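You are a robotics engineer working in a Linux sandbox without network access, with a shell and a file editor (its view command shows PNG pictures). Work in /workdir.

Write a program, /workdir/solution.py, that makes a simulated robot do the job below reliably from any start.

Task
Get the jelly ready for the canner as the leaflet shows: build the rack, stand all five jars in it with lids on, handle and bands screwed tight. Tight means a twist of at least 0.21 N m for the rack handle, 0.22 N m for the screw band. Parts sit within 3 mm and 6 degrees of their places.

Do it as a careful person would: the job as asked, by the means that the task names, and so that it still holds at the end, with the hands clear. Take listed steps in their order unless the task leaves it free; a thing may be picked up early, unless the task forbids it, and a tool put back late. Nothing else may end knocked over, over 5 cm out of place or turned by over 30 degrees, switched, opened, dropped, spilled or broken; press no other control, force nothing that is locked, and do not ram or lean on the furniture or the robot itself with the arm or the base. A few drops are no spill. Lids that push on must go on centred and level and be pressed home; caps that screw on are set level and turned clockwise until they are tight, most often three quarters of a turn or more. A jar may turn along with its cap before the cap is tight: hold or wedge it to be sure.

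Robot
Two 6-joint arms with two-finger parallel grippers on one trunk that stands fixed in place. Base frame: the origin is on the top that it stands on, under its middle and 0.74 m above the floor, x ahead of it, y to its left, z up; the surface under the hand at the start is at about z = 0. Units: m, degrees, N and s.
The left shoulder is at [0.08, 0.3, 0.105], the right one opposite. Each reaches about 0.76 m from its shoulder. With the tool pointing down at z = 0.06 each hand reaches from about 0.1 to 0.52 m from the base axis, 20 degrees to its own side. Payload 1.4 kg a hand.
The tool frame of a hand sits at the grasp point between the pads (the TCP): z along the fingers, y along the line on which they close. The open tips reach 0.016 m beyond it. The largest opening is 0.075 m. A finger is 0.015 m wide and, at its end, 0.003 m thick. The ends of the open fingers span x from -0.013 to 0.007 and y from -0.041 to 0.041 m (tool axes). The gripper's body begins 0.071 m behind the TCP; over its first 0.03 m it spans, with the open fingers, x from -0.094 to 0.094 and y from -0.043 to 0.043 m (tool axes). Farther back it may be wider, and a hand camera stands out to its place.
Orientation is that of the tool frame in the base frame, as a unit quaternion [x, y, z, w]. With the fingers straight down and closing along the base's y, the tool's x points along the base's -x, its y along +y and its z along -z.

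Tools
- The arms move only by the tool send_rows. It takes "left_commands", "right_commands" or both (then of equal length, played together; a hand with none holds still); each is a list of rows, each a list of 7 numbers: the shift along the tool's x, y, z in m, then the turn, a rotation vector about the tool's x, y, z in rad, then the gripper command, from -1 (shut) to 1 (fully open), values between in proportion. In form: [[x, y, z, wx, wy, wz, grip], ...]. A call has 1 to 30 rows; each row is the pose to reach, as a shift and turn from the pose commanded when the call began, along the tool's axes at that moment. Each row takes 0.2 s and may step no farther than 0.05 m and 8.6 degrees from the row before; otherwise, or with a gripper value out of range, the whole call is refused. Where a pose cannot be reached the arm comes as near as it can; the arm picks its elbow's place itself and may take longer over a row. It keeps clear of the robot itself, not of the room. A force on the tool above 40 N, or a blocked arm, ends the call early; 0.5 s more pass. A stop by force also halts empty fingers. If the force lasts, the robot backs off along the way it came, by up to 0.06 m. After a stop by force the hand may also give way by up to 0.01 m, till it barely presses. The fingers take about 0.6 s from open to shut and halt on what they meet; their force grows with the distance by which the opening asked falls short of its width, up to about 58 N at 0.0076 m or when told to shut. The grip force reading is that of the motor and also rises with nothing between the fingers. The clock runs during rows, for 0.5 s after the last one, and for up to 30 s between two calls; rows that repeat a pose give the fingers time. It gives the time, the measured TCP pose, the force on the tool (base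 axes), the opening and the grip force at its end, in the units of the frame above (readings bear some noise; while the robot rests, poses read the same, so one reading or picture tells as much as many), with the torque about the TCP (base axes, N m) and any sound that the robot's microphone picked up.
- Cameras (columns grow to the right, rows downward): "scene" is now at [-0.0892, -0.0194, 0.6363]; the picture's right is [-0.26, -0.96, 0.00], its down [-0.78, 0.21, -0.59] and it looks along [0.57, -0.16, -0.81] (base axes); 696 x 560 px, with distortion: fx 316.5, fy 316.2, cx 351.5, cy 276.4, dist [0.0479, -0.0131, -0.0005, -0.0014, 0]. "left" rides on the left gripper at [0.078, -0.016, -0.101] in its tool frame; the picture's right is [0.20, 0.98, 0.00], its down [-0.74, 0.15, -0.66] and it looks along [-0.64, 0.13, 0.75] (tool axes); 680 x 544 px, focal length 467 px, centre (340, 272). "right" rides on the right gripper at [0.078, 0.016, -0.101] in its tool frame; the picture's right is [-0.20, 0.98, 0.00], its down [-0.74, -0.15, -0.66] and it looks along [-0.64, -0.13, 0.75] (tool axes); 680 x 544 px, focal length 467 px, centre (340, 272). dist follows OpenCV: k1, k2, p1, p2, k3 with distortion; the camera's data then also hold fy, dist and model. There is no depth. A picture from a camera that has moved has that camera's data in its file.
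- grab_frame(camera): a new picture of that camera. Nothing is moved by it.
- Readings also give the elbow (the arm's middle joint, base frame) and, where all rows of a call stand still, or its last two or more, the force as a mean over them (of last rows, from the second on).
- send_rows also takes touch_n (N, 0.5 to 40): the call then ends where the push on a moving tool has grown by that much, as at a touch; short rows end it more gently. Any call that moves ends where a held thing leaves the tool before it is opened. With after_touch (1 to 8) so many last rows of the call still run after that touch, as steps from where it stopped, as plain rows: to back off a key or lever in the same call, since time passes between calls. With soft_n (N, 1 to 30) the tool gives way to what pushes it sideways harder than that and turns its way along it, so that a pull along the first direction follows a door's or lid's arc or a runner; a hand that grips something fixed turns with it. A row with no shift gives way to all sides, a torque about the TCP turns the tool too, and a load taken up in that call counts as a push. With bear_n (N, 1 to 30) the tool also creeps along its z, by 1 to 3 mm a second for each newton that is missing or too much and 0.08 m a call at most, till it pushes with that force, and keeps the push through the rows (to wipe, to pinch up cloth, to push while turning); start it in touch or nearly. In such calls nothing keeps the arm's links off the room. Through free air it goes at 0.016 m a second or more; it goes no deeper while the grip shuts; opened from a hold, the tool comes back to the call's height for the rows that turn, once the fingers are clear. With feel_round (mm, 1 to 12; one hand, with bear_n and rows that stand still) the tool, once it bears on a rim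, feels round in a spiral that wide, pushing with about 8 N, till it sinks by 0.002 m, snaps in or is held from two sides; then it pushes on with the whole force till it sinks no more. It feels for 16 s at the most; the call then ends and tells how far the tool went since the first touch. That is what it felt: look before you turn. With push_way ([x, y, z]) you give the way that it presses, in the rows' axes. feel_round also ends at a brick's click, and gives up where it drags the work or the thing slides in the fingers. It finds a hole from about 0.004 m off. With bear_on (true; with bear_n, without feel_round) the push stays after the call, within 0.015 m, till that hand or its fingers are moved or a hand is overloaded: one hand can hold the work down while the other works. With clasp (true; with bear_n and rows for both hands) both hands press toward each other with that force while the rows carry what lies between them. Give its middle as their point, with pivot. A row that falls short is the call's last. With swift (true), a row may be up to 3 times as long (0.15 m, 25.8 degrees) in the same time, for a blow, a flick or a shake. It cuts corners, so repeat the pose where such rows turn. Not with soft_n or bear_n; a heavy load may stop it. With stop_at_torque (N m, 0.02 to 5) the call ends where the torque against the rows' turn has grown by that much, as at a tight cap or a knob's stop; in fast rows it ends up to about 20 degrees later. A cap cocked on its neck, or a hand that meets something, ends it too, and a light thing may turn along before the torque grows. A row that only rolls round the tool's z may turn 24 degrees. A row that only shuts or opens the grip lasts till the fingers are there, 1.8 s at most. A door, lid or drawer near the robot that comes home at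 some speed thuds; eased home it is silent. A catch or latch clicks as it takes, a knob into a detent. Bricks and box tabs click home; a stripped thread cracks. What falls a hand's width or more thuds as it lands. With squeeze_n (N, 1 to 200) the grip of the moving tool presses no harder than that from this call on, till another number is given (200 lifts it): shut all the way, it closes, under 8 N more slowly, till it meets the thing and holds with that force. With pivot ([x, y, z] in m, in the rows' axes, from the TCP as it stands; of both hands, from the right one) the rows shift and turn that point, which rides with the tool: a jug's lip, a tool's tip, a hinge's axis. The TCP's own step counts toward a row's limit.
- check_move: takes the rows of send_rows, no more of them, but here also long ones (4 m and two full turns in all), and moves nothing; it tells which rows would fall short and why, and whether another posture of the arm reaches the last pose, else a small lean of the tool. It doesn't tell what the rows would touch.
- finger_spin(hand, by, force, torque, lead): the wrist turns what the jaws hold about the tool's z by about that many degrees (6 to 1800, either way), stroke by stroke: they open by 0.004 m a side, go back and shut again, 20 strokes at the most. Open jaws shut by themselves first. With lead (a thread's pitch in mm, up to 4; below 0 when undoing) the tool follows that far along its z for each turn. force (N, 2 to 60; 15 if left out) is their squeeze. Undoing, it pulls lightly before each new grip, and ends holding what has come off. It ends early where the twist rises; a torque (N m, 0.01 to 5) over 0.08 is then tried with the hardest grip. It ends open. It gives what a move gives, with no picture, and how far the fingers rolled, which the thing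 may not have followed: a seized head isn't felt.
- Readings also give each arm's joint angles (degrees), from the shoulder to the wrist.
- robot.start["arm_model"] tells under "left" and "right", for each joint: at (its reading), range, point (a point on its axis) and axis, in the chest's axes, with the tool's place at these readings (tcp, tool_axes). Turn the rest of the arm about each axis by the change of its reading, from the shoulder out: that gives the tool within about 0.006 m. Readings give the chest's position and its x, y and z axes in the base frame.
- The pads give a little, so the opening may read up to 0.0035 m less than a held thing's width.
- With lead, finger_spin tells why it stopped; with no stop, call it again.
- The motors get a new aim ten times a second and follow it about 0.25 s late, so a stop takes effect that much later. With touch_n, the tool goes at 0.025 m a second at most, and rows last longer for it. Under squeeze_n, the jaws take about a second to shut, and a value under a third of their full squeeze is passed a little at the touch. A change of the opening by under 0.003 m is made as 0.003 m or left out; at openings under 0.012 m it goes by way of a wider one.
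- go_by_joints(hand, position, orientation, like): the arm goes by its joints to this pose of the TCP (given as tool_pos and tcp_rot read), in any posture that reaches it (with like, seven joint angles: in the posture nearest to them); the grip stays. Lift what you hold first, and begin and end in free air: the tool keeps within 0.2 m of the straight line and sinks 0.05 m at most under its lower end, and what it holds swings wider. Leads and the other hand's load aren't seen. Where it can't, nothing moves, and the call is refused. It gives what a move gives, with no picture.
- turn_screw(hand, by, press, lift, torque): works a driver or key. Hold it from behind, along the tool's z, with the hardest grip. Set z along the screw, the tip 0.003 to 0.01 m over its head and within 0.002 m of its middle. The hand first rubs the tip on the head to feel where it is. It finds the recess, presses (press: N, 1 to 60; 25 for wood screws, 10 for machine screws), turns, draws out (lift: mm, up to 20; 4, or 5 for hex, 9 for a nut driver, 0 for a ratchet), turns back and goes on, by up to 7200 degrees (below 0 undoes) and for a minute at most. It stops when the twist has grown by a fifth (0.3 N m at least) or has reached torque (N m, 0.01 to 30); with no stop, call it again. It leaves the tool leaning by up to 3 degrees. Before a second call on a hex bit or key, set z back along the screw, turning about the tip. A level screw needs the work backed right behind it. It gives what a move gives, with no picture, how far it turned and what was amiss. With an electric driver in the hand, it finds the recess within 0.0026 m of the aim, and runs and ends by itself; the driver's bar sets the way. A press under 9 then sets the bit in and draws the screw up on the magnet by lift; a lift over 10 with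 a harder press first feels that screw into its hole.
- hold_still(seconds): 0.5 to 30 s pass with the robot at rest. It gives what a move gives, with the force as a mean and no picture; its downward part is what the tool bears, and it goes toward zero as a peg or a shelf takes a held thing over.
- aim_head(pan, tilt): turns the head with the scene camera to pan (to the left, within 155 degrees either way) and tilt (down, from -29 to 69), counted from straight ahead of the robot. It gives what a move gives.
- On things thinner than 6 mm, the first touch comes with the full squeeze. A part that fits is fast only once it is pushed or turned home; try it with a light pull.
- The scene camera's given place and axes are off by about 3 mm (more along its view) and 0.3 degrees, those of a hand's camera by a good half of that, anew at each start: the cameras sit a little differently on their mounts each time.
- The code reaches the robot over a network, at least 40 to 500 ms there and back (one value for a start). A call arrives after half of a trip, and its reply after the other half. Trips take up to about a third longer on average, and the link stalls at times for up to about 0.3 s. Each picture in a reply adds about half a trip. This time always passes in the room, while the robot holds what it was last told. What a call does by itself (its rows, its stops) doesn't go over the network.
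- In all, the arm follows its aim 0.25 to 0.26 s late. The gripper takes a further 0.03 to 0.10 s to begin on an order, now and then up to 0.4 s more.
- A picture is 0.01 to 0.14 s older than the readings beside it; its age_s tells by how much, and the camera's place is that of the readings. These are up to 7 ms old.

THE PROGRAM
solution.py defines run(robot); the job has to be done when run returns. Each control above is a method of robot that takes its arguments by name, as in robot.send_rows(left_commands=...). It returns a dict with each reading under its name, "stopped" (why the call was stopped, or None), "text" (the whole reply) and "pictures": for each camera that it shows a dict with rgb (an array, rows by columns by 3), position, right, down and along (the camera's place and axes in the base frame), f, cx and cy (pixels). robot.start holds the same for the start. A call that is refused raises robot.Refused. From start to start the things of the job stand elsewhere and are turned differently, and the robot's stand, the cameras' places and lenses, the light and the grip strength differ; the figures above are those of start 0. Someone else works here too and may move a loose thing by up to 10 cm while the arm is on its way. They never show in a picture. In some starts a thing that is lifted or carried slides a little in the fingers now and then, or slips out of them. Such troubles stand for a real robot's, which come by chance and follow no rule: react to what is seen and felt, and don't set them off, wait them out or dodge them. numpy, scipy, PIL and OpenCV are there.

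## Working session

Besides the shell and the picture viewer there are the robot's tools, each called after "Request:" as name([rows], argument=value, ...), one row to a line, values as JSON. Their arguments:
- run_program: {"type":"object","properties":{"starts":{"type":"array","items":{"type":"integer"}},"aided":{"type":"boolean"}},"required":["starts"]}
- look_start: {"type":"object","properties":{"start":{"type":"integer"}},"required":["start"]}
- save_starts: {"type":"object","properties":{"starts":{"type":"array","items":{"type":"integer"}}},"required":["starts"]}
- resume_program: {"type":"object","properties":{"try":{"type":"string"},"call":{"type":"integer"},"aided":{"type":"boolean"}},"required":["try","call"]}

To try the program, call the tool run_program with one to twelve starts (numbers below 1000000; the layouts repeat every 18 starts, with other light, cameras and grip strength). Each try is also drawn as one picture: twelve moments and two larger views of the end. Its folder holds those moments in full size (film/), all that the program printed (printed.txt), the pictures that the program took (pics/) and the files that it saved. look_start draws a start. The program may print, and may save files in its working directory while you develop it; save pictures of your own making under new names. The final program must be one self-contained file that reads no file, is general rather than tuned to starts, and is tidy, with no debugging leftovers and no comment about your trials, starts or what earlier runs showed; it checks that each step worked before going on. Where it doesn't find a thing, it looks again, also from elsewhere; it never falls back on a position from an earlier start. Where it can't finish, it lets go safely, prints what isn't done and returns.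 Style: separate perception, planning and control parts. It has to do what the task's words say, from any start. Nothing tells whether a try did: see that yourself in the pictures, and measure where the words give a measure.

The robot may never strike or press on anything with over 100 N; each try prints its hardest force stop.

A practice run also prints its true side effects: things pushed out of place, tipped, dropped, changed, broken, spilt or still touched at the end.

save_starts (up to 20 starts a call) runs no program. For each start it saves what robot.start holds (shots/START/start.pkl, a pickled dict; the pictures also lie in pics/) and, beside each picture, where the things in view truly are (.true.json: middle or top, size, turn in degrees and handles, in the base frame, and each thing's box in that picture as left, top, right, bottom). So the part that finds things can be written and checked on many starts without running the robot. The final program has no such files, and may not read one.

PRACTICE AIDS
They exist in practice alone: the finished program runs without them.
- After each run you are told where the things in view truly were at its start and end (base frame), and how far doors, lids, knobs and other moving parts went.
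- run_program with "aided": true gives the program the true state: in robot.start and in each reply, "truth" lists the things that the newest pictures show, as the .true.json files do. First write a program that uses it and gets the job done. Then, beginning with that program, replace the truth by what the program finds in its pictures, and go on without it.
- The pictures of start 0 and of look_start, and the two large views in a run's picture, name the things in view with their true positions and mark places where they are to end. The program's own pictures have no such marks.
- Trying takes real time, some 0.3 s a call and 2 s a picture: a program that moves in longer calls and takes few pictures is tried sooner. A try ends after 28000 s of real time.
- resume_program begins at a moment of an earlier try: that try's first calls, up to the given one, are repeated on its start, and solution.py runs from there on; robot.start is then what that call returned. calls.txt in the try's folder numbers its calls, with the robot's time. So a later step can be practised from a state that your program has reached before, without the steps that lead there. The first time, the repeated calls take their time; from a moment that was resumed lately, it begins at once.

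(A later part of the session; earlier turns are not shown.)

```bash
cd /workdir && cat dev/src/23_parts.py dev/src/24_survey.py
```

```text
# ---------------------------------------------------------------------------
# The parts
# ---------------------------------------------------------------------------

LEANS = (-30, -20, -10, 0, 10, 20, 30, 40)
STEEP_LEANS = (-90, -75, -60, -52, -45, -38, 45, 52, 60, 75, 90)
CROSS_LEANS = (-120, -105, -90, -75, -60, 75, 90, 105, 120)
KNOB_LEANS = (-90, -75, -60, -10, 0, 10, 15, 20, 30, 40, 45, 52, 60, 75, 90)    # at which the knob doesn't hide the rod


@dataclass(frozen=True)
class Grip:
    """A way to hold a part between the pads."""

    height: float           # of the gripped spot over the part's foot
    width: float
    depth: float = 0.008    # how far beyond the TCP that spot lies
    squeeze: float = 25
    leans: tuple = LEANS    # angles in degrees that the hand may make with the part's axis
    play: float = 0.016     # how much wider the fingers open to pass it
    rescue: bool = False    # only for a part that has fallen

    @property
    def opening(self):
        return self.width + self.play


@dataclass(eq=False)
class Kind:
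    """What is known of a sort of part. Heights count from its foot."""

    name: str
    shape: Turned
    hull: list              # cylinders (radius, from, to) that enclose it
    marks: list             # spots (colour, point, size) by which it shows from afar
    least: tuple            # how well those marks and its outline have to show
    rests: list             # poses in which it may lie on a level top
    seat: float             # height of its foot in the finished rack
    entry: float            # height of its foot where it begins to go into that seat
    grips: list             # the first is the one by which it is put there
    count: int = 1
    paint: Paint = None     # for finding it however it has fallen
    falls: tuple = ()       # further poses in which it may lie once it has been dropped
    slack: float = 0.0003   # how far off its seat's axis it may be as it goes in
    folds: int = 36         # turns about its z that leave it the same
    weight: float = 0.1
    tilt: float = 1.0       # how far it may be tipped on its way
    seat_leans: tuple = (-30, 40)    # how far the hand may lean, in degrees, and still see it go in
    fussy: float = 1.5      # how much a lean counts against a grasp there


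def lying(middle, height, headings, slope=0.0):
    """Poses on the side, with the point `middle` of the axis over the origin at that height."""
    return [pose(rot(UP * np.radians(angle)) @ rot((0, np.pi / 2 - slope, 0)), height * UP) @ pose(place=-middle * UP)
            for angle in headings]


RINGS = [0.0658 * heading(0.4 * np.pi * k) for k in range(5)]
STUD_TOP, PUCK_TOP, KNOB, BAND_ON_JAR = 0.053, 0.017, 0.099, 0.0513
BAND_SECTION = np.array([(22.4, 0), (24.6, 0), (24.6, 13.5), (17.1, 13.5)]) / 1000
JAR_BODY = [(0, 3.4), (23.2, 3.4), (23.2, 40.6), (17.45, 47.7)]
JELLY = [(0, 4), (23, 4), (23, 40), (17.5, 48), (17.5, 51)]
JAR_RIMS = [(23.2, 3.4), (23.2, 40.6), (26, 2.2)]
JAR_WALLS = [[(23.2, 3.4), (23.2, 40.6)], [(26, 1), (26, 40.6)], [(23.2, 40.6), (17.45, 47.7)]]
LIDDED_JAR = Turned(JAR_BODY + [(17.45, 62), (22, 62), (22, 63.3), (0, 63.3)],
                    JAR_RIMS + [(22, 62), (22, 63.3), (8, 63.3)], JAR_WALLS)
BELLY_GRIPS = [Grip(height, 0.052, 0.008, 40, LEANS + STEEP_LEANS, 0.014, True) for height in (0.033, 0.018)]
PLATE = Turned([(0, 0), (30, 0), (30, 6), (0, 6)], [(104, 6)])

SPACER = Kind(
    'spacer', Turned([(4.35, 0), (10, 0), (10, 26), (4.35, 26)],
                     [(9.3, 26), (5.05, 26), (10, 0.75), (5.05, 0)], [[(10, 1), (10, 25)]]),
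    hull=[(0.01, 0, 0.026)], marks=[('steel', z * UP, 0.005) for z in (0.007, 0.019)], least=(0.25, 0.45),
    rests=[pose()] + lying(0.013, 0.01, range(0, 180, 20)), seat=0.006, entry=STUD_TOP,
    grips=[Grip(0.019, 0.02, squeeze=20, leans=LEANS + STEEP_LEANS)])
DIVIDER = Kind(
    'divider', Wheel(([(4.6, 0), (13, 0), (13, 14), (4.6, 14)], [(12.3, 14), (4.6, 14)], [[(13, 3), (13, 13)]]),
                     [middle + 0.0019 * UP for middle in RINGS], 0.02945, 0.0016),
    hull=[(0.097, 0, 0.0035), (0.013, 0, 0.014)],
    marks=[('steel', middle + 0.0295 * out, 0.002) for middle in RINGS for out in ring(8)[0]], least=(0.025, 0.42),
    rests=[pose(rot(UP * np.radians(angle))) for angle in range(0, 72, 4)], seat=0.032, entry=STUD_TOP, folds=5,
    grips=[Grip(0.009, 0.025, 0.0115, 40)], weight=0.5)
HANDLE = Kind(
    'handle', Wheel(([(0, 0), (8.3, 0), (9, 0.7), (9, 11.3), (5, 15.3), (5, 86.3), (11, 86.3), (14.4, 87.7),
                      (15.8, 91.1), (15.8, 106.9), (14.4, 110.3), (11, 111.7), (0, 111.7)], [(9, 0.7), (9, 11.3)],
                     [[(9, 0.7), (9, 11.3)], [(5, 15.3), (5, 86.3)], [(15.8, 91.1), (15.8, 106.9)]]),
                    [0.0911 * UP, 0.1069 * UP], 0.011, 0.0048),
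    hull=[(0.009, 0, 0.086), (0.016, 0.086, 0.112)],
    marks=[('knob', KNOB * UP, 0.008)] + [('steel', z * UP, 0.003) for z in np.arange(0.005, 0.08, 0.014)],
    least=(0.08, 0.52), rests=[pose()] + lying(KNOB, 0.0165, range(0, 360, 6), 0.078), seat=0.046, entry=STUD_TOP,
    grips=[Grip(KNOB, 0.0316, 0.003, 40, KNOB_LEANS)]
    + [Grip(height, 0.01, 0.011, 40, CROSS_LEANS, 0.012) for height in (0.055, 0.03)],
    weight=0.5, seat_leans=(-60, 20),
    paint=Paint(knob=[(0, 86.3), (11, 86.3), (15.8, 91.1), (15.8, 106.9), (11, 111.7), (0, 111.7)]))
JAR = Kind(
    'jar', Turned(JAR_BODY + [(17.45, 53.6), (0, 53.6)], JAR_RIMS + [(17.45, 53.6), (20.8, 61), (17.6, 61)], JAR_WALLS),
    hull=[(0.026, 0, 0.047), (0.022, 0.047, 0.062)],
    marks=[('jelly', 0.012 * UP, 0.012)] + [('red', z * UP, 0.012) for z in (0.005, 0.025, 0.05)], least=(0.25, 0.25),
    rests=[pose()], falls=lying(0.031, 0.026, range(0, 360, 20)), seat=0.006, entry=0.036, count=5, slack=0.0007,
    grips=[Grip(0.055, 0.042, leans=LEANS + STEEP_LEANS), *BELLY_GRIPS],
    weight=1.3, tilt=0.2, paint=Paint(red=JELLY + [(0, 53)]))
LID = Kind(
    'lid', Turned([(0, 0), (22, 0), (22, 1.3), (0, 1.3)], [(22, 1.3), (22, 0), (8, 1.3)]),
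    hull=[(0.022, 0, 0.002)], marks=[('steel', 0.014 * out, 0.009) for out in ring(8)[0]], least=(0.1, 0.6),
    rests=[pose(place=0.011 * UP)], falls=[pose(place=0.002 * UP)], seat=0.068, entry=0.07, count=5, slack=0.0004,
    grips=[Grip(0.0005, 0.044, 0.0122, 8)], seat_leans=(-20, 40), fussy=3)
BAND = Kind(
    'band', Turned([(22.4, 0), (24.6, 0), (24.5, 12.8), (23.85, 13.5), (17.1, 13.5), (17.1, 12.5), (22.4, 12.5)],
                   [(23.85, 13.5), (17.1, 13.5), (24.6, 0.1), (24.25, 2.35), (22.4, 0)], [[(24.55, 3), (24.55, 12)]]),
    hull=[(0.0246, 0, 0.0135)], marks=[('gold', 0.021 * out + 0.012 * UP, 0.004) for out in ring(10)[0]],
    least=(0.08, 0.45), rests=[pose()], seat=0.062, entry=0.0693, count=5, seat_leans=(-20, 40), fussy=6,
    paint=Paint(gold=[(17.1, 12.5), (22.4, 12.5), (22.4, 0), (24.6, 0), (24.6, 13.5), (17.1, 13.5)]),
    falls=[pose(rot((0, np.pi, 0)), 0.0135 * UP)] + lying(0.00675, 0.0246, range(0, 360, 20)),
    grips=[Grip(0.008, 0.0495, 0.009, leans=LEANS + (-135, -120, -90, -60, -45, 45, 60, 90, 120, 135))])
SEALED_JAR = replace(
    JAR, name='sealed jar',
    shape=Turned(JAR_BODY + [(17.45, 51.3), (24.6, 51.3), (24.5, 64.1), (23.85, 64.8), (0, 64.8)],
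                 JAR_RIMS + [(23.85, 64.8), (17.1, 64.8), (24.6, 51.4), (24.25, 53.65)],
                 JAR_WALLS + [[(24.55, 54.3), (24.55, 63.3)]]),
    hull=[(0.026, 0, 0.065)], marks=[('red', z * UP, 0.012) for z in (0.008, 0.03)] + [('gold', 0.058 * UP, 0.012)],
    least=(0.1, 0.25), grips=[Grip(BAND_ON_JAR + 0.008, 0.0495, 0.009, 60, LEANS + STEEP_LEANS), *BELLY_GRIPS],
    weight=1.4, tilt=0.3, paint=Paint(red=JELLY, gold=[(18, 51.3), (24.6, 51.3), (24.6, 64.8), (17.1, 64.8)]))
GLASS_GRIP = Grip(0.016, 0.052, 0.004, 60, play=0.023)
KINDS = (SPACER, DIVIDER, HANDLE, JAR, LID, BAND)    # in the leaflet's order


def hull_points(kind, frame):
    return apply(frame, np.vstack([ring(int(8 + 500 * radius))[0] * radius + z * UP for radius, low, high in kind.hull
                                   for z in np.linspace(low, high, int((high - low) / 0.012) + 2)]))


@dataclass(eq=False)
class Part:
    kind: Kind
    frame: np.ndarray
    sure: bool = False        # seen from close by, or set down by a hand
    doubtful: bool = False    # to be looked at from several sides before it is believed
    misses: int = 0           # how often the fingers have failed to grip it

    @property
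    def middle(self):
        return apply(self.frame, self.kind.hull[-1][2] / 2 * UP)

    @property
    def upright(self):
        return abs(self.frame[2, 2]) > 0.7

    def near(self, others, reach):
        return any(distance(self.middle, other.middle) < reach for other in others)

    def columns(self):
        """The room that it takes, as columns for a map of heights."""
        slope = np.hypot(*self.frame[:2, 2])
        ends = [(apply(self.frame, [low * UP, high * UP]), radius) for radius, low, high in self.kind.hull]
        return [(axis, radius, axis[:, 2].max() + radius * slope) for axis, radius in ends]


# ---------------------------------------------------------------------------
# Perception: the table as the head camera shows it
# ---------------------------------------------------------------------------

MAT_TOP = 0.008
MAT_CORNERS = np.array([(-0.15, -0.136, 0), (0.15, -0.136, 0), (0.15, 0.136, 0), (-0.15, 0.136, 0)])
STRIP_CORNERS = np.array([(-0.15, 0.185, 0), (0.17, 0.185, 0), (0.17, 0.4, 0), (-0.15, 0.4, 0)])    # from a mat's middle
LEAFLET_CORNERS = np.array([(0.13, 0.209, 0.22), (0, 0.209, 0.003), (0, -0.209, 0.003), (0.13, -0.209, 0.22)])
MAT = Lines((MAT_CORNERS[k - 1], MAT_CORNERS[k], 40) for k in range(4))
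LEAFLET = Lines((LEAFLET_CORNERS[k], LEAFLET_CORNERS[k + 1], 40) for k in range(3))
LEVEL = np.array([0.01, 0.01, 1e-4, 1e-4, 1e-4, 0.04])    # spread of a thing that can only slide and turn


class Overview:
    """A picture from the head, redrawn as plans of the table: one for each colour and height."""

    CELL = 0.0025
    GRID = np.stack(np.meshgrid(np.arange(-0.04, 0.72, CELL), np.arange(-0.85, 0.85, CELL), [0.0], indexing='ij'),
                    -1)[:, :, 0]

    def __init__(self, view):
        self.view = view
        self.pixels = lru_cache(4)(lambda height: view.project(Overview.GRID + height * UP).astype(np.float32))

    def plan(self, colour, height, unseen=0.0):
        """How much of a colour shows at each spot of that height."""
        pixels = self.pixels(round(height, 3))
        return np.where(self.view.shows(pixels), sample(self.view.shares[colour], pixels), np.float32(unseen))

    def patch(self, colour, height, length, width, ahead=0.0):
        """A colour's mean share in a rectangle round each spot, or round a spot that lies farther ahead."""
        mean = cv2.blur(self.plan(colour, height, unseen=0.4), (round(width / self.CELL), round(length / self.CELL)))
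        return np.roll(mean, -round(ahead / self.CELL), 0)

    def peaks(self, score, apart, count):
        """The cells of the highest scores that are not too near each other."""
        size = 2 * round(apart / self.CELL) + 1
        cells = np.argwhere((score == cv2.dilate(score, np.ones((size, size), np.uint8))) & (score > 0.01))
        return [tuple(cell) for cell in cells[np.argsort(-score[tuple(cells.T)])[:count]]]

    def best_fits(self, shape, score, height, count):
        fits = [fit_outline(self.view, shape, [pose(place=self.GRID[cell] + height * UP)], LEVEL, 0.01)
                for cell in self.peaks(score, 0.08, count)]
        return [frame for frame, fit in sorted(fits, key=second, reverse=True) if fit > 0.35]

    def find_mats(self):
        score = self.patch('mat', MAT_TOP, 0.3, 0.27) - self.patch('mat', MAT_TOP, 0.34, 0.31)
        return self.best_fits(MAT, score * (score > 0.06), MAT_TOP, 2)

    def find_leaflet(self):
        score = (self.patch('steel', 0.017, 0.02, 0.42, 0.01) - self.patch('steel', 0, 0.02, 0.42, -0.01)
                 - 0.6 * self.patch('steel', 0.017, 0.02, 0.48, 0.01))
        score[-20:] = 0
        return self.best_fits(LEAFLET, score, 0, 1)

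    def find_plate(self):
        score = self.patch('steel', PLATE_TOP, 0.17, 0.17) - 1.3 * self.patch('steel', PLATE_TOP, 0.27, 0.27)
        return self.best_fits(PLATE, score, 0, 3)[:1]

    def candidates(self, kind, rests, zone, count):
        """Poses within the zone at which a kind's marks show best, each with how well they do."""
        @cache
        def contrast(colour, height, size):
            plan = self.plan(colour, height)
            near, far = (cv2.GaussianBlur(plan, (0, 0), sigma / self.CELL) for sigma in (0.7 * size, 2.5 * size))
            return near - 1.2 * far

        def score(rest):
            by_colour = {}
            for colour, point, size in kind.marks:
                x, y, z = apply(rest, point)
                plan, cells = contrast(colour, round(z + MAT_TOP / 2, 3), size), np.rint(np.divide((x, y), self.CELL))
                by_colour.setdefault(colour, []).append(np.roll(plan, -cells.astype(int), (0, 1)))
            means = np.maximum([np.mean(plans, 0) for plans in by_colour.values()], 0)
            return means.prod(0) ** (1 / len(means)) * zone

        best, which = np.zeros(zone.shape), np.zeros(zone.shape, int)
        for k, scores in enumerate(map(score, rests)):
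            best, which = np.maximum(best, scores), np.where(scores > best, k, which)
        return [(shifted(rests[which[cell]], self.GRID[cell]), best[cell]) for cell in self.peaks(best, 0.03, count)]


def hide_robot(view, arms):
    """Masks the mast, the arms and the plates that they stand on."""
    view.hide(tube_points((0, 0, -0.02), (0, 0, 0.06), 0.06))
    view.hide(tube_points((0, 0, 0), (-0.12, 0, 0.45), 0.028))
    for arm in arms:
        view.hide(BASES[arm.side] + box_points((-0.04, -0.105, 0), (0.04, 0.105, 0.01), 1))
        for link, points in zip(arm.model.links(arm.q), (COLUMN, UPPER_ARM, FOREARM, WRIST)):
            view.hide(apply(link, points))
        view.hide(apply(arm.tool, hand_points(arm.side, FULL_OPENING)))
```

```bash
cd /workdir && cat dev/src/31_plan.py
```

```text
# ---------------------------------------------------------------------------
# Planning: grasps, and the hops by which a part gets to its place
# ---------------------------------------------------------------------------

CROWDING_COSTS = (0, 0.7, 2.5, 7)
HOP_COST = 3.0
APPROACH, HOVER, TURNING_PLAY = 0.06, 0.016, 0.01
BAND_TILT, TWIST, FIRST_TURN = np.radians([10, 33, 70])
END_FOR_END = pose(rot((0, np.pi, 0)), 0.026 * UP)    # the spacer is the same either way up


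@dataclass
class Spot:
    """A pose for a part: its place in the rack if that has a number, else somewhere outside it."""

    frame: np.ndarray
    place: int = None
    cost: float = 0.0
    empty: bool = True    # the part is yet to be lowered onto it
    above: float = 0.0    # how far that pose lies over the one in which the part comes to rest


@dataclass
class Hop:
    """One arm takes a part, which lies at `frame`, and brings it to a spot."""

    part: Part
    frame: np.ndarray
    side: str
    grip: Grip
    lean: float
    tool: np.ndarray
    spot: Spot
    cost: float


def grasp(grip, lean, phase=0):
    """The tool's pose in the frame of a part that it holds."""
    return backed(tool_pose(grip.height * UP, np.radians(phase), np.radians(lean)), grip.depth)


def turned(tool, frame, angle):
    """The tool's pose after the part at `frame` has been turned about its axis."""
    return frame @ pose(rot(UP * angle)) @ inverse(frame) @ tool


def tipped(tool, centre, angle):
    """The tool's pose when it leans farther by turning about a point."""
    return pose(rot(-angle * tool[:3, 1]), centre) @ shifted(tool, -centre)


def lifted(frame, tool):
    """The tool's pose after it has lifted a part from where it stood or lay."""
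    return backed(tool, 0, 0.025) if abs(frame[2, 2]) > 0.7 else backed(tool, 0.02, 0.012)


def picking_poses(frame, tool):
    return [backed(tool, 0, 0.004), backed(tool, APPROACH), backed(tool, APPROACH / 2), lifted(frame, tool)]


def seating_poses(kind, frame, tool):
    poses = [backed(tool, 0, 0.002), backed(tool, 0, kind.entry - kind.seat + HOVER), backed(tool, 0.035)]
    if kind is HANDLE:
        poses += [backed(turned(tool, frame, -FIRST_TURN * part), 0, 0.005) for part in (0.35, 0.7, 1.05)]
    if kind is BAND:
        poses.append(backed(tipped(tool, frame[:3, 3], BAND_TILT), 0, 0.01))
    return poses


def strain(q, tool):
    """How awkward a posture is."""
    spare = np.minimum(q - JOINT_LOW, JOINT_HIGH - q)
    return 0.25 * q[5] ** 2 + 0.6 * q[4] ** 2 + 3 * tool[2, 1] ** 2 + 5 * np.sum(np.maximum(0.25 - spare, 0))


def stance(model, kind, grip, spot, hold, room):
    """The cost and the tool pose of the best way round to hold a part so at a spot."""
    mover, options, best = Mover(model, grip.opening, looking=True), [], (np.inf, None)
    for k in range(kind.folds):
        tool = spot.frame @ pose(rot(UP * 2 * np.pi * k / kind.folds)) @ hold
        if abs(tool[2, 1]) < 0.52 and (q := model.joints(tool, 0.07)) is not None:
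            if not spot.empty or shoulder_lever(model.side, q, spot.frame[:3, 3]) > 0.12:
                options.append((strain(q, tool), k, tool))
    for cost, _, tool in sorted(options):
        worst = 0
        for passed in picking_poses(spot.frame, tool) if spot.place is None else seating_poses(kind, spot.frame, tool):
            if worst >= len(CROWDING_COSTS) or cost + CROWDING_COSTS[worst] >= best[0]:
                break
            worst = max(worst, mover.crowding(passed, room, 0.04)[0])
        if worst < len(CROWDING_COSTS) and cost + CROWDING_COSTS[worst] < best[0]:
            best = cost + CROWDING_COSTS[worst], tool
    return best


def parked(side):
    """A pose in which an arm hides nothing of the work from the head."""
    return forward(side, np.radians([112 * np.sign(BASES[side][1]), 10, -15, -15, 0, 0]))


def first_reached(model, tools):
    """Yields the first of these poses that the arm can take with ease, if there is one."""
    for tool in tools:
        if (q := model.joints(tool, 0.05)) is not None and leeway(model.side, q - model.offset) > 0.018:
            yield tool
            return


def lookouts(model):
    """Poses from which a hand's camera sees the table, first of all what the arm's base hides from the head."""
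    base, outward = BASES[model.side], np.sign(BASES[model.side][1])
    for radius, height, turn, lean in ((0.125, 0.11, 0.55, -0.17), (0.22, 0.15, 0, -0.05), (0.3, 0.19, 0, 0.3)):
        for swing in np.radians([55, 5, -45]) * outward:
            tools = (tool_pose(base + (radius + more) * heading(swing) + height * UP, swing + turn * outward, lean + more)
                     for more in np.arange(0, 0.1, 0.01))
            yield from first_reached(model, tools)


def plate_lookouts(model, middle):
    """Unlike postures in which a hand's camera sees the plate."""
    toward, far = bearing(middle - BASES[model.side]), distance(middle, BASES[model.side])
    for turn, back, height, lean in ((0, 0.14, 0.17, 10), (-55, 0.08, 0.16, 12), (-30, 0.04, 0.15, 25), (0, 0.18, 0.21, 25),
                                     (30, 0.04, 0.15, 25), (55, 0.08, 0.16, 12), (0, 0.08, 0.14, 5)):
        yaw = toward + np.radians(turn) * min(1, 0.3 / far) ** 1.5
        tools = (pose(rot(np.radians(lean + 40 * more) * heading(toward - np.pi / 2)) @ tool_pose(0, yaw)[:3, :3],
                      middle - (back + more) * heading(yaw) + height * UP) for more in np.arange(0, 0.3, 0.01))
        yield from first_reached(model, tools)


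class Planner:
    def __init__(self, world, models, shunned):
        self.world, self.models, self.shunned = world, models, shunned

    def seat_room(self, kind, place):
        """The room without what belongs in this place."""
        return Room(self.world.columns(skip=place) if kind.count > 1 else self.world.columns(without=kind))

    def free_points(self, room, radius, count):
        """Level spots near the rack that have free space of this radius and more round them."""
        world, sides = self.world, [mat[1, 3] for mat in self.world.mats]
        free = cv2.distanceTransform((room.tops[-1] < MAT_TOP + 1e-3).view(np.uint8), cv2.DIST_L2, 5) * Room.CELL
        points = np.array([(x, y, 0) for x in np.arange(0.13, world.leaflet[0, 3] - 0.05, 0.015)
                           for y in np.arange(min(sides) - 0.1, max(sides) + 0.1, 0.015)])
        from_rack = np.hypot(*(points - world.rack[:3, 3])[:, :2].T)
        spare = np.minimum(free[room.cells(points)], from_rack - PLATE_RADIUS) - radius
        chosen = []
        for k in np.argsort(from_rack - 2 * np.minimum(spare, 0.05)):
            if (len(chosen) < count and spare[k] > 0.02 and abs(world.inside_mat(points[k])) > min(radius, 0.045) + 0.012
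                    and all(distance(points[k], other) > 0.065 for other in chosen)):
                chosen.append(points[k] + world.ground(points[k]) * UP)
        return chosen

    def rests(self, part, room):
        """Spots where a part may be set down on its way. A lid is best taken up again from a puck."""
        kind = part.kind
        if kind is LID:
            spots = [Spot(pose(place=puck * (1, 1, 0) + (PUCK_TOP + 0.002) * UP)) for puck in self.world.pucks
                     if all(distance(puck, other.middle) > 0.045 for other in self.world.loose if other is not part)]
            return spots + [Spot(shifted(LID.falls[0], point), cost=6) for point in self.free_points(room, 0.022, 4)]
        spots = [Spot(pose(place=point), cost=2 * (kind is HANDLE))
                 for point in self.free_points(room, kind.hull[0][0], 14)]
        if kind in (SPACER, HANDLE) or kind.falls and kind in self.world.upset:
            half, radius = kind.hull[-1][2] / 2, max(map(first, kind.hull))
            spots += [Spot(shifted(rest, point), cost=1 + 4 * bool(kind.falls))
                      for point in self.free_points(room, max(half, radius) + 0.01, 5)
                      for rest in lying(half, radius, range(0, 360, 45))]
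        return spots

    def nearest_rest(self, side, cargo, grip):
        """The best spot for setting down what a hand holds, from a little height if the hand is in the way, or None."""
        room, hold = Room(self.world.columns()), inverse(cargo.frame)
        for above in (0, 0.008, 0.02):
            spots = [replace(spot, frame=shifted(spot.frame, above * UP), above=above) for spot in self.rests(cargo, room)]
            costs = [stance(self.models[side], cargo.kind, grip, spot, hold, room)[0] + spot.cost for spot in spots]
            if min(costs, default=np.inf) < np.inf:
                return spots[np.argmin(costs)]
        return None

    def holds(self, kind, spot, room):
        """For each arm and grasp, the cost and the tool pose of holding a part at this spot."""
        found, grips = {}, [grip for grip in kind.grips if not grip.rescue or kind in self.world.upset]
        for side, grip in itertools.product(SIDES, grips if spot.place is None else grips[:1]):
            if distance(spot.frame[:3, 3], BASES[side]) > 0.72:
                continue
            for lean, phase in itertools.product(grip.leans, range(0, 360 // kind.folds, 12)):
                hold = grasp(grip, lean, phase)
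                if (kind.shape.contains(apply(hold, hand_points(side, grip.width + 0.003))).any()
                        or spot.place is not None and not kind.seat_leans[0] <= lean <= kind.seat_leans[1]):
                    continue
                cost, tool = stance(self.models[side], kind, grip, spot, hold, room)
                if tool is not None:
                    slant = np.arccos(min(-tool[2, 2], 1)) if spot.place is None else kind.fussy * np.radians(lean)
                    found[side, grip, lean, phase] = cost + spot.cost + slant ** 2 + self.shunned[kind, side, lean], tool
        return found

    def next_hop(self, kind, places):
        """The first hop of the cheapest way to get one of the loose parts of a kind into one of these places."""
        parts = self.world.lying_about(kind)
        parts = [part for part in parts if self.world.in_rack(part.middle)] or parts
        rooms = {part: Room(self.world.columns(part)) for part in parts}
        picks = [(part, frame, self.holds(kind, Spot(frame, empty=False), rooms[part])) for part in parts
                 for frame in [part.frame] + [part.frame @ END_FOR_END] * (kind is SPACER)]
        picks, onward = [pick for pick in picks if pick[2]], {}
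        for place in places:
            spot = Spot(self.world.rack @ self.world.seat(kind, place), place)
            self.merge(onward, spot, self.holds(kind, spot, self.seat_room(kind, place)), 0)
        best = self.cheapest(picks, onward)
        if not picks or best and best.cost < 2 * HOP_COST:
            return best
        part = min(picks, key=lambda pick: min(map(first, pick[2].values())))[0]
        rests = [(spot, self.holds(kind, spot, rooms[part])) for spot in self.rests(part, rooms[part])]
        for _ in range(3):
            before = dict(onward)
            for spot, holds in rests:
                rest = min((cost + before[key][0] for key, (cost, _) in holds.items() if key in before), default=np.inf)
                self.merge(onward, spot, holds, rest + HOP_COST)
        by_rests = self.cheapest([pick for pick in picks if pick[0] is part], onward)
        return min(filter(None, (best, by_rests)), key=lambda hop: hop.cost, default=None)

    @staticmethod
    def merge(onward, spot, holds, rest):
        """Notes this spot as the one to go to with each grasp for which it is the cheapest so far."""
        for key, (cost, _) in holds.items():
            if cost + rest < onward.get(key, (np.inf,))[0]:
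                onward[key] = cost + rest, spot

    @staticmethod
    def cheapest(picks, onward):
        hops = [Hop(part, frame, *key[:3], tool, onward[key][1], cost + onward[key][0])
                for part, frame, holds in picks for key, (cost, tool) in holds.items() if key in onward]
        return min(hops, key=lambda hop: hop.cost, default=None)

    def turning(self, kind, place, frame):
        """The arm, lean, tool pose and angle for the longest clockwise strokes on a part in the rack, or None."""
        room, grip, options, step = self.seat_room(kind, place), kind.grips[0], [], np.pi / 18
        for side, lean in itertools.product(SIDES, LEANS):
            mover, looker = (Mover(self.models[side], grip.width + TURNING_PLAY, None, looking) for looking in (0, 1))
            tools = [turned(frame @ grasp(grip, lean), frame, -k * step) for k in range(36)]
            crowding = np.array([mover.crowding(tool, room, 0.07)[0] for tool in tools])
            for start, tool in enumerate(tools):
                at_start = max(looker.crowding(backed(tool, back), room, 0.07)[0] for back in (0.01, 0.025))
                for count in range(3, 19 if kind is HANDLE else 10):
                    if (worst := max(at_start, np.roll(crowding, -start)[:count + 1].max())) >= len(CROWDING_COSTS):
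                        break
                    middle = tools[(start + count // 2) % 36]
                    cost = (25 / count + CROWDING_COSTS[int(worst)] + 2 * np.radians(lean) ** 2
                            + strain(mover.model.joints(middle), middle) + 3 * self.shunned[kind, place, side, lean])
                    options.append((cost, side, lean, tool, count * step))
        return min(options, key=first)[1:] if options else None

    def lifts(self, place):
        """The arms, leans and tool poses that can take a sealed jar out of its ring, the best first."""
        spot = Spot(self.world.rack @ self.world.placed[SEALED_JAR, place], place)
        holds = self.holds(SEALED_JAR, spot, self.seat_room(SEALED_JAR, place))
        return [(side, lean, tool) for (side, _, lean, _), (_, tool) in sorted(holds.items(), key=lambda h: h[1][0])]

    def meeting(self, side, held, room):
        """Where one hand can twist a jar's band while the other holds its glass.

        Returns the first one's pose and the other's in the jar's frame, or None."""
        other, width = opposite(side), SEALED_JAR.grips[0].width + TURNING_PLAY
        twister, bare = Mover(self.models[side], width, Part(SEALED_JAR, held)), Mover(self.models[side], width)
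        holder, best = Mover(self.models[other], FULL_OPENING), (0.012, None)
        for z, tilt, x, y in itertools.product((0.08, 0.11, 0.14), (35, 50), (0.2, 0.16, 0.24, 0.28),
                                               (0.06, 0.12, 0, -0.06)):
            foot = np.array([x, np.sign(BASES[side][1]) * y, z])
            toward = bearing(foot - BASES[other])
            jar = pose(rot(np.radians(tilt) * heading(toward + np.pi / 2)), foot)
            for lean in (85, 70):
                hold = jar @ grasp(GLASS_GRIP, lean + tilt, np.degrees(toward))
                crowding, q = holder.crowding(hold, room, 0.15)
                if crowding or holder.crowding(backed(hold, APPROACH), room, 0.1)[0]:
                    continue
                body = cKDTree(holder.body(hold, q))
                for spin in np.radians(range(0, 360, 20)):
                    tools = [turned(jar @ inverse(held), jar, spin - angle) for angle in (0, TWIST / 2, TWIST)]
                    states = [twister.crowding(tool, room, 0.1) for tool in tools]
                    if not any(crowding for crowding, _ in states):
                        arms = np.vstack([bare.body(tool, q) for tool, (_, q) in zip(tools, states)])
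                        between = min(body.query(arms, distance_upper_bound=0.04)[0].min(), 0.04)
                        best = max(best, (between, (tools[0], inverse(tools[0] @ held) @ hold)), key=first)
            if best[0] > 0.026:
                break
        return best[1]
```

```bash
cd /workdir && cat dev/src/40_arm.py
```

```text
# ---------------------------------------------------------------------------
# Control: one arm
# ---------------------------------------------------------------------------

FRICTION = np.radians([0.3, 0.75, 0.5, 0.45, 0.52, 0.48])    # how far a moving joint trails its aim
FLEX = np.radians([0, 0.03, 0.02, 0.45, 0.4, 0])              # bend beyond the motor, per N m
BACKLASH = np.radians([0.18, 0.06, 0.04, 0.03, 0.1, 0.04])
STAND_TILT = np.array([0, -0.016, 0])
STIFFNESS = np.array([80, 80, 80, 40, 10, 10.0])             # N m a radian
MOST_LAG = 0.22    # a joint that ends farther from its aim has been held back


def eased(rows):
    """Shares of a way, one for each row, that slow down toward its end."""
    return np.sin(np.linspace(0, 0.45 * np.pi, int(1.4 * rows) + 3)[1:]) / np.sin(0.45 * np.pi)


class ArmModel:
    """What lies between an arm's readings and where its hand and camera truly are."""

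    # The unknowns: offsets of the joints, the camera's seat, the links' flex, and the shift and tilt of the whole arm.
    SPREAD = np.r_[np.repeat([0.01, 0.04, 0.0004, 0.003], 3), 0.6, 1.5, 0.3, 0.6, np.full(3, 0.003), 0.005, 0.005]

    def __init__(self, side, mount, home, values=None):
        """At the joint readings `home`, those of the start, the tool is about where it is read to be."""
        self.side, self.home = side, home
        self.values = np.zeros(len(self.SPREAD)) if values is None else values
        self.offset = self.values[:6]
        self.mount = mount @ nudge(self.values[6:12])
        self.flex = FLEX * (1 + np.r_[0, self.values[12:16], 0])
        tilt = pose(rot(np.r_[self.values[19:21], 0] + STAND_TILT))
        astray = forward(side, self.true_joints(home, 0), tilt) - forward(side, home)
        self.stand = shifted(tilt, self.values[16:19] - astray[:3, 3])

    def links(self, q):
        return link_frames(self.side, q, self.stand)

    def tool(self, q):
        return forward(self.side, q, self.stand)

    def true_joints(self, read, ways, torques=None):
        torques = gravity_torques(read) if torques is None else torques
        return read + self.offset + self.flex * torques - BACKLASH * ways

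    def read_joints(self, true, ways=0):
        read = true - self.offset
        return read - self.flex * gravity_torques(read) + BACKLASH * ways

    def joints(self, tool, margin=0.02):
        """Joints for a true tool pose if the arm can get there, else None."""
        q = solve_joints(self.side, inverse(self.stand) @ tool)
        if q is None:
            return None
        read = q - self.offset
        return q if np.all((read > JOINT_LOW + margin) & (read < JOINT_HIGH - margin)) else None


class Setback(Exception):
    """A step has not gone as planned."""


class Link:
    """The line to the robot. It passes each reply on to both arms."""

    def __init__(self, robot):
        self.robot, self.arms = robot, []

    def call(self, name, **arguments):
        """Uses one of the robot's controls and returns the reply."""
        try:
            reply = getattr(self.robot, name)(**arguments)
        except self.robot.Refused as refusal:
            raise Setback(f'refused: {refusal}') from refusal
        for arm in self.arms:
            arm.take_reading(reply)
        return reply

    def picture(self, camera):
        return self.robot.grab_frame(camera=camera)['pictures'][camera]


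class Arm:
    """Moves one arm in true coordinates, leading each soft joint by what it trails."""

    def __init__(self, link, side):
        self.link, self.side = link, side
        self.opening, self.load = FULL_OPENING, 0.0
        self.wood = None    # how the table's colour looks to its camera
        self.ways, self.bias, self.friction = np.zeros(6), np.zeros(6), FRICTION.copy()
        self.take_reading(link.robot.start)
        self.aim = self.read.copy()
        self.model = ArmModel(side, camera_mount(side), self.read)
        link.arms.append(self)

    def take_reading(self, reply):
        side = self.side
        angles = np.array(reply[side + '_joint angles'], float)[[0, 1, 3, 4, 5, 6]] - (0, 0, 90, 90, 90, 0)
        q = np.radians(angles) * ((-1, 1, 1, 1, -1, -1) if side == 'left' else 1)
        told = pose(Rotation.from_quat(reply[side + '_tcp_rot']).as_matrix(), reply[side + '_tool_pos'])
        weights = np.array([10, 10, 10, 1, 1, 1.0])
        system = np.vstack([jacobian(side, q) * weights[:, None], np.eye(6)])
        self.read = q + np.linalg.lstsq(system, np.r_[gap(forward(side, q), told) * weights, np.zeros(6)],
                                        rcond=None)[0]
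        self.width = reply[side + '_gripper_width']
        self.force = np.array(reply[side + '_wrist_force'])
        self.torque = np.array(reply[side + '_torque'])

    @property
    def q(self):
        return self.model.true_joints(self.read, self.ways)

    @property
    def tool(self):
        return self.model.tool(self.q)

    def send(self, aims, **options):
        """Plays a list of joint aims."""
        tools, grip = [forward(self.side, self.aim)], float(np.clip(2 * self.opening / FULL_OPENING - 1, -1, 1))
        for aim in aims:
            start, end = tools[-1], forward(self.side, np.clip(aim, JOINT_LOW, JOINT_HIGH))
            step = gap(start, end)
            parts = int(max(np.linalg.norm(step[:3]) / 0.049, np.linalg.norm(step[3:]) / 0.147)) + 1
            tools += [blend(start, end, (k + 1) / parts) for k in range(parts)]
        for k in range(0, len(tools) - 1, 30):
            steps = [inverse(tools[k]) @ tool for tool in tools[k + 1:k + 31]]
            rows = [[*step[:3, 3].tolist(), *rotvec(step[:3, :3]).tolist(), grip] for step in steps]
            reply = self.link.call('send_rows', **{self.side + '_commands': rows}, **options)
            if stopped := reply.get('stopped'):
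                note('stopped', stopped, force=self.force, torque=self.torque, at=self.tool)  #dev
                for arm in self.link.arms:
                    arm.reset_aim()
                raise Setback(f'the {self.side} arm was stopped: {stopped}')
        self.aim = np.clip(aims[-1], JOINT_LOW, JOINT_HIGH)
        astray = np.abs(self.aim - self.read).max()
        if astray > 0.1: note('LAG', by=np.degrees(self.aim - self.read))  #dev
        if astray > MOST_LAG or 'hand out of reach' in reply['text']:
            self.reset_aim()
        if astray > MOST_LAG:
            raise Setback(f'the {self.side} arm has fallen short of its aim')

    def reset_aim(self):
        """Commands the present pose, or one near it, since a stopped call leaves the commanded one unknown."""
        present = np.clip(self.read + self.bias, JOINT_LOW, JOINT_HIGH)
        for share in (0, 0.03, 0.08, 0):
            self.aim = present + share * (self.model.home - present)
            tool = forward(self.side, self.aim)
            with suppress(Setback):
                self.link.call('go_by_joints', hand=self.side, position=tool[:3, 3].tolist(),
                               orientation=Rotation.from_matrix(tool[:3, :3]).as_quat().tolist())
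                return

    def follow(self, path, push=None):
        """Runs through true joint positions, one a row, pressing with the force `push`."""
        last, ways, aims = self.q, self.ways.copy(), []
        moved = np.zeros(6)
        for q in path:
            moving = np.abs(q - last) > 0.002
            moved = np.where(moving & (np.sign(q - last) != ways), 0, moved) + np.abs(q - last) * moving
            ways = np.where(moving, np.sign(q - last), ways)
            last = np.where(moving, q, last)
            aims.append(self.model.read_joints(q, ways) + self.sag(q, push) + self.friction * ways * (moved > 0))
        self.send(aims)
        self.ways = ways
        if push is None:
            surplus = (self.aim - self.read - self.sag(last) - self.friction * ways) * (moved > 0.03)
            self.bias += 0.25 * np.clip(surplus, -0.006, 0.006)
            self.friction += 0.1 * np.clip(surplus, -0.006, 0.006) * ways

    def sag(self, q, push=None):
        """How far the aim has to lie beyond q to bear the load and to press."""
        force = self.load * UP + (0 if push is None else push)
        return self.bias + jacobian(self.side, q)[:3].T @ force / STIFFNESS

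    def pass_through(self, tools, push=None):
        """Runs through true tool poses, one a row."""
        path = [self.model.joints(tool, -0.03) for tool in tools]
        if any(q is None for q in path):
            raise Setback(f"a pose is out of the {self.side} arm's reach")
        self.follow(path, push)

    def move(self, tool, step=0.02):
        """Goes straight to a true tool pose, easing into it."""
        start = self.tool
        way = gap(start, tool)
        rows = max(np.linalg.norm(way[:3]) / step, np.linalg.norm(way[3:]) / 0.14)
        self.pass_through([blend(start, tool, part) for part in eased(rows)])

    def drive(self, start, end, rows):
        """Runs straight from one joint position to another in about so many rows, easing into it."""
        self.follow(start + np.outer(eased(rows), end - start))

    def turn(self, frame, angle, start=None, push=None):
        """Turns the tool about the axis of a frame, from where it is or from the pose given."""
        start = self.tool if start is None else start
        angles = np.linspace(0, angle, int(abs(angle) / 0.13) + 2)[1:]
        self.pass_through([turned(start, frame, part) for part in angles], push)

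    def press(self, force):
        """Presses down with this force where it is; with none, it takes the strain off what it touches."""
        self.follow([self.q] * 2, push=-force * UP)

    def open(self, width):
        self.opening = width
        self.send([self.aim])

    def shut(self, squeeze):
        self.opening = 0.0
        self.send([self.aim], squeeze_n=squeeze)

    def landing(self, q, point, height):
        """These joints with the shoulder alone turned till a point of the tool is at that height."""
        q = q.copy()
        for _ in range(3):
            at = apply(self.model.tool(q), point)
            q[1] += (at[2] - height) / max(shoulder_lever(self.side, q, at), 0.08)
        return q

    def trim(self, point, goal, slack):
        """Makes small moves of the wrist till the shoulder alone would lower a point of the tool onto the goal.

        Friction lets a joint stop anywhere near its aim, but always in the same place if it comes from one side."""
        lead = np.zeros(6)
        for attempt in range(9):
            q = self.landing(self.q, point, goal[2])
            landed, tolerance = apply(self.model.tool(q), point), slack + 0.00005 * attempt
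            miss = (goal - landed)[:2]
            if np.linalg.norm(miss) < tolerance:
                break
            axes, points = joint_lines(self.model.links(q))
            levers = np.cross(axes, landed - points)[:, :2]
            for joints in ([5], [3, 5], [4, 5], [3, 4]):
                change = np.linalg.lstsq(levers[joints].T, miss, rcond=None)[0]
                if np.linalg.norm(levers[joints].T @ change - miss) < 0.7 * tolerance and np.abs(change).max() < 0.035:
                    break
            wanted, end = self.read[joints] + change, self.read + self.sag(self.q)
            end[joints] += change + 0.8 * self.friction[joints] + lead[joints]
            back = end.copy()
            back[joints] -= np.radians(2.2)
            self.send([back, back, (back + end) / 2, end])
            self.ways[joints] = 1
            lead[joints] += (wanted - self.read[joints]) / (attempt + 1.5)
        note('trim', n=attempt, miss=miss * 1e3)  #dev

    def lower(self, point, height, **options):
        """Slowly lowers a point of the tool toward a height, by the shoulder alone. Returns how low it has got.

        The joints are so soft that a centimetre too far presses with a few newtons only."""
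        q = self.q
        end = self.read + self.sag(q) + self.landing(q, point, height) - q + self.friction * (0, 1, 0, 0, 0, 0)
        rows = int(abs(apply(self.tool, point)[2] - height) / 0.002) + 2
        self.send(np.linspace(self.aim, end, rows)[1:], **options)
        self.ways[1] = 1
        return apply(self.tool, point)[2]

    def twist_about(self, frame):
        """The torque on the hand about a frame's axis."""
        return (self.torque + np.cross(self.tool[:3, 3] - frame[:3, 3], self.force)) @ frame[:3, 2]

    def look(self):
        view = View(self.link.picture(self.side), self.tool @ self.model.mount)
        hide_hand(view, self.tool, self.width)
        if self.wood is not None:
            view.wood = self.wood
        return view
```

```bash
cd /workdir && cat dev/src/21_fit.py
```

```text
# ---------------------------------------------------------------------------
# Perception: fitting a part's outline to a picture
# ---------------------------------------------------------------------------

EDGE_LEVEL = 0.12    # change of tone over two pixels that counts as half an edge


def ring(count):
    """Outward directions and tangents round a level circle."""
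    angles = (np.arange(count) + 0.5) * 2 * np.pi / count
    out = np.c_[np.cos(angles), np.sin(angles), np.zeros(count)]
    return out, np.cross(UP, out)


def along_line(a, b, count):
    a, b = np.asarray(a, float), np.asarray(b, float)
    return a + (np.arange(count)[:, None] + 0.5) / count * (b - a), np.tile(unit(b - a), (count, 1))


class Lines:
    """A shape whose outline is the same straight edges from every side: (from, to, number of points)."""

    middle = np.zeros(3)

    def __init__(self, edges):
        self.traced = tuple(map(np.vstack, zip(*(along_line(*edge) for edge in edges))))

    def outline(self, eye):
        return self.traced


class Turned:
    """A part that is round about its z, with its origin in its foot. Sizes are (radius, height) in mm."""

    def __init__(self, solid, rims, walls=()):
        self.rims = np.reshape(rims, (-1, 2)) / 1000
        self.walls = np.reshape(walls, (-1, 2, 2)) / 1000
        self.middle = np.mean(solid, 0) * (0, 0.001) @ [[0, 0, 0], UP]
        section = np.zeros((520, 160), np.uint8)
        both_halves = [(20 + 4 * (r if r > 0 else -5), 20 + 4 * z) for r, z in solid]
        cv2.fillPoly(section, [np.round(both_halves).astype(np.int32)], 1)
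        self.section = cv2.erode(section, np.ones((3, 3), np.uint8))

    def contains(self, points):
        column = np.minimum(20.5 + 4000 * np.hypot(points[..., 0], points[..., 1]), 159).astype(int)
        return self.section[np.clip(20.5 + 4000 * points[..., 2], 0, 519).astype(int), column]

    def blocks(self, points, eye):
        """Whether the part itself stands between these points and the eye."""
        way = (eye - points) / np.linalg.norm(eye - points, axis=1, keepdims=True)
        return self.contains(points[:, None] + way[:, None] * np.geomspace(0.0008, 0.12, 60)[:, None]).any(1)

    def edges(self, eye):
        pieces = []
        for radius, height in self.rims:
            out, tangent = ring(int(14 + 1500 * radius))
            pieces.append((out * radius + height * UP, tangent))
        for (r0, z0), (r1, z1) in self.walls:
            cosine = (r0 + (r1 - r0) / (z1 - z0) * (eye[2] - z0)) / max(np.hypot(eye[0], eye[1]), 1e-6)
            for turn in (-1, 1) if abs(cosine) < 1 else ():
                out = heading(bearing(eye) + turn * np.arccos(cosine))
                pieces.append(along_line(out * r0 + z0 * UP, out * r1 + z1 * UP, int(2 + 400 * abs(z1 - z0))))
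        return pieces

    def outline(self, eye):
        """Points on the edges that show from the eye, and the edges' directions there."""
        points, tangents = map(np.vstack, zip(*self.edges(eye)))
        shown = ~self.blocks(points, eye)
        return points[shown], tangents[shown]


class Wheel(Turned):
    """A turned part with level rings of round section: wires, or the rounded edges of a knob."""

    def __init__(self, hub, ring_middles, ring_radius, wire_radius):
        super().__init__(*hub)
        self.ring_middles, self.ring_radius, self.wire_radius = ring_middles, ring_radius, wire_radius

    def edges(self, eye):
        pieces = super().edges(eye)
        out, tangent = ring(24)
        for middle in self.ring_middles:
            wire = middle + out * self.ring_radius
            across = np.cross(tangent, eye - wire)
            across *= self.wire_radius / np.linalg.norm(across, axis=1, keepdims=True)
            pieces += [(wire + across, tangent), (wire - across, tangent)]
        return pieces


class Group:
    """Parts, each a shape and a pose, as one shape. Others may stand in the way without counting to it."""

    middle = np.zeros(3)

    def __init__(self, members, screens=()):
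        self.members, self.screens = list(members), list(screens)

    def outline(self, eye):
        pieces = []
        for member in self.members:
            shape, frame = member
            points, tangents = shape.outline(apply(inverse(frame), eye))
            points, tangents = apply(frame, points), tangents @ frame[:3, :3].T
            for other in self.members + self.screens:
                if other is not member and len(points):
                    shown = ~other[0].blocks(apply(inverse(other[1]), points), apply(inverse(other[1]), eye))
                    points, tangents = points[shown], tangents[shown]
            pieces.append((points, tangents))
        return tuple(map(np.vstack, zip(*pieces)))


class Paint:
    """The coloured surfaces of a round part: for each colour a line of (radius, height) in mm, from below upward."""

    def __init__(self, **lines):
        out, self.patches = ring(16)[0], {}
        for colour, line in lines.items():
            points, faces = [], []
            for a, b in itertools.pairwise(np.array(line) / 1000):
                spots = along_line(a, b, int(np.linalg.norm(b - a) / 0.008) + 1)[0]
                outward, upward = (b - a) / len(spots)
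                points += [radius * out + height * UP for radius, height in spots]
                faces += [radius * (upward * out - outward * UP) for radius, _ in spots]
            self.patches[colour] = np.vstack(points), np.vstack(faces)
        self.middle = np.vstack([points for points, _ in self.patches.values()]).mean(0) * UP
        self.hues = {'red' if colour == 'knob' else colour for colour in lines}    # that other parts may share

    def cover(self, view, turns, places):
        """For each pose, how much of the picture these surfaces would fill, and how much of that has their colours."""
        filled = matched = 1e-9
        for colour, patch in self.patches.items():
            points, faces = (vectors @ turns.transpose(0, 2, 1) for vectors in patch)
            rays = view.eye - points - places[:, None]
            pixels = view.project(view.eye - rays)
            sizes = view.shows(pixels) * np.maximum(np.sum(faces * rays, -1), 0) / np.sum(rays ** 2, -1) ** 1.5
            filled += sizes.sum(1)
            matched += np.sum(sizes * sample(view.shares[colour], pixels), 1)
        return np.array([filled, matched])

    def share(self, views, frame):
        """How much of these surfaces shows in the right colours, from 0 to 1."""
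        filled, matched = sum(self.cover(view, frame[None, :3, :3], frame[None, :3, 3])[:, 0] for view in views)
        return matched / max(filled, 1e-6)


def trace(view, shape, frame):
    """The outline of a shape where the picture shows it: base-frame points, pixels and pixel normals."""
    points, tangents = shape.outline(apply(inverse(frame), view.eye))
    points, tangents = apply(frame, points), tangents @ frame[:3, :3].T
    pixels = view.project(points)
    way = view.project(points + 1e-4 * tangents) - pixels
    normals = way[:, ::-1] * (1, -1) / np.maximum(np.linalg.norm(way, axis=1, keepdims=True), 1e-9)
    shown = view.shows(pixels)
    return points[shown], pixels[shown], normals[shown]


def point_weights(view, points, pixels):
    """Lets outline points count for less where they crowd together, as on a rim that is seen edge on."""
    apart = 0.0014 * view.focal / np.linalg.norm(points.mean(0) - view.eye)
    return 1 / cKDTree(pixels).query_ball_point(pixels, apart, return_length=True)


def edge_strength(view, pixels, normals):
    """How plainly an edge runs through each pixel across its normal, from 0 to 1."""
    xx, xy, yy = np.moveaxis(sample(view.slopes, pixels), -1, 0)
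    across = np.abs(xx * normals[..., 0] ** 2 + 2 * xy * normals[..., 0] * normals[..., 1] + yy * normals[..., 1] ** 2)
    plain = np.maximum(np.sqrt(across) - np.sqrt(np.abs(xx + yy - across)), 0)
    return plain / (plain + EDGE_LEVEL)


def nearest_edges(view, pixels, normals, reach):
    """For each pixel, the distance along its normal to the likeliest edge, and that edge's strength."""
    steps = np.arange(-np.ceil(2 * reach) - 1, np.ceil(2 * reach) + 2) / 2
    line = pixels[:, None] + normals[:, None] * steps[:, None]
    sideways = normals[:, None, ::-1] * (1.3, -1.3)
    strength = sum(edge_strength(view, line + k * sideways, normals[:, None]) for k in (-1, 0, 1)) / 3
    before, peak, after = strength[:, :-2], strength[:, 1:-1], strength[:, 2:]
    merit = np.where((peak > before) & (peak >= after), peak, 0) * np.exp(-(steps[1:-1] / reach) ** 2)
    best = np.arange(len(pixels)), merit.argmax(1)
    bend = np.minimum(before[best] - 2 * peak[best] + after[best], -1e-6)
    distance = steps[1:-1][best[1]] + np.clip(0.25 * (before[best] - after[best]) / bend, -0.25, 0.25)
    return distance, np.where(merit[best] > 0, peak[best], 0)


def best_shifts(view, pixels, normals, weights, reach, count):
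    """The shifts of an outline in the picture, within reach, that lay it on most edges."""
    steps = np.arange(-reach, reach + 1, 1.5)
    shifts = np.stack(np.meshgrid(steps, steps), -1).reshape(-1, 2)
    thin = slice(None, None, len(pixels) // 120 + 1)
    score = (edge_strength(view, shifts[:, None] + pixels[thin], normals[thin]) @ weights[thin]).reshape(len(steps), -1)
    score = cv2.GaussianBlur(score.astype(np.float32), (0, 0), 0.8)
    peaks = np.flatnonzero(score == cv2.dilate(score, np.ones((5, 5), np.uint8)))
    return shifts[peaks[np.argsort(-score.ravel()[peaks])[:count]]]


def edge_pulls(view, shape, frame, reach):
    """A row for each outline point: how far the nearest edge is, how much that counts, and how the point follows
    each shift and turn of the shape."""
    points, pixels, normals = trace(view, shape, frame)
    if len(points) < 12:
        return np.empty((0, 8))
    distance, strength = nearest_edges(view, pixels, normals, reach)
    slope = np.stack([np.sum((view.project(points + 1e-5 * a) - pixels) * normals, 1) for a in np.eye(3)], 1) * 1e5
    return np.c_[distance, strength * point_weights(view, points, pixels), slope,
                 np.cross(points - apply(frame, shape.middle), slope)]


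def settle_outline(views, shape, frame, guess, spread, reaches, axes=np.eye(3)):
    """Draws the outline onto the nearest edges in all views, held near the guess by the spread of each motion."""
    to_base = np.kron(np.eye(2), axes)
    for reach in reaches:
        pulls = np.vstack([edge_pulls(view, shape, frame, reach) for view in views])
        distance, strength, rates = pulls[:, 0], pulls[:, 1], pulls[:, 2:] @ to_base * spread
        pivot = apply(frame, shape.middle)
        strayed = np.r_[pivot - apply(guess, shape.middle), gap(guess, frame)[3:]] @ to_base / spread
        step = np.zeros(6)
        for _ in range(5):
            weight = 0.4 * strength / (1 + ((distance - rates @ step) / (0.3 * reach)) ** 2) ** 2
            step = np.linalg.solve((rates.T * weight) @ rates + np.eye(6), (rates.T * weight) @ distance - strayed)
        step = to_base @ (step * spread)
        frame = pose(rot(step[3:]), pivot + step[:3]) @ shifted(frame, -pivot)
    return frame


def edge_matches(view, shape, frame, blur):
    """A row for each outline point: how well it lies on an edge, and how much that counts."""
    points, pixels, normals = trace(view, shape, frame)
    if len(pixels) < 12:
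        return np.empty((0, 2))
    distance, strength = nearest_edges(view, pixels, normals, blur / 0.6)
    return np.c_[np.minimum(strength / 0.4, 1) * np.exp(-(distance / blur) ** 2), point_weights(view, points, pixels)]


def support(views, shape, frame, blur=1.2):
    """How well the pictures bear out this pose, from 0 to 1, if edges may lie about so many pixels off."""
    matches, weights = np.vstack([edge_matches(view, shape, frame, blur) for view in views]).T
    return float(matches @ weights / max(weights.sum(), 1e-9))


def fit_outline(view, shape, guesses, spread, search, axes=np.eye(3), paint=None):
    """The pose, within `search` m of one of the guesses, that fits the picture best, and its support.

    The first guess is the likeliest one, and wins where another is barely better. A paint helps to choose."""
    best = 0.0, guesses[0], 0.0
    for guess in guesses:
        points, pixels, normals = trace(view, shape, guess)
        if len(points) < 12:
            continue
        middle = apply(guess, shape.middle)
        scale = view.focal / ((middle - view.eye) @ view.frame[:3, 2])
        wide = axes * np.asarray(spread[:3]) ** 2 @ axes.T
        rates = np.stack([view.project(middle + 1e-4 * a) - view.project(middle) for a in np.eye(3)], 1) * 1e4
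        for shift in best_shifts(view, pixels, normals, point_weights(view, points, pixels), min(search * scale, 70), 3):
            start = shifted(guess, wide @ rates.T @ np.linalg.solve(rates @ wide @ rates.T, shift))
            frame = settle_outline([view], shape, start, guess, np.asarray(spread), (5, 4, 3, 2.5, 2, 2), axes)
            fit = support([view], shape, frame)
            merit = fit + 0.02 * (guess is guesses[0]) + (0.5 * paint.share([view], frame) if paint else 0)
            best = max(best, (merit, frame, fit), key=first)
    return best[1:]
```

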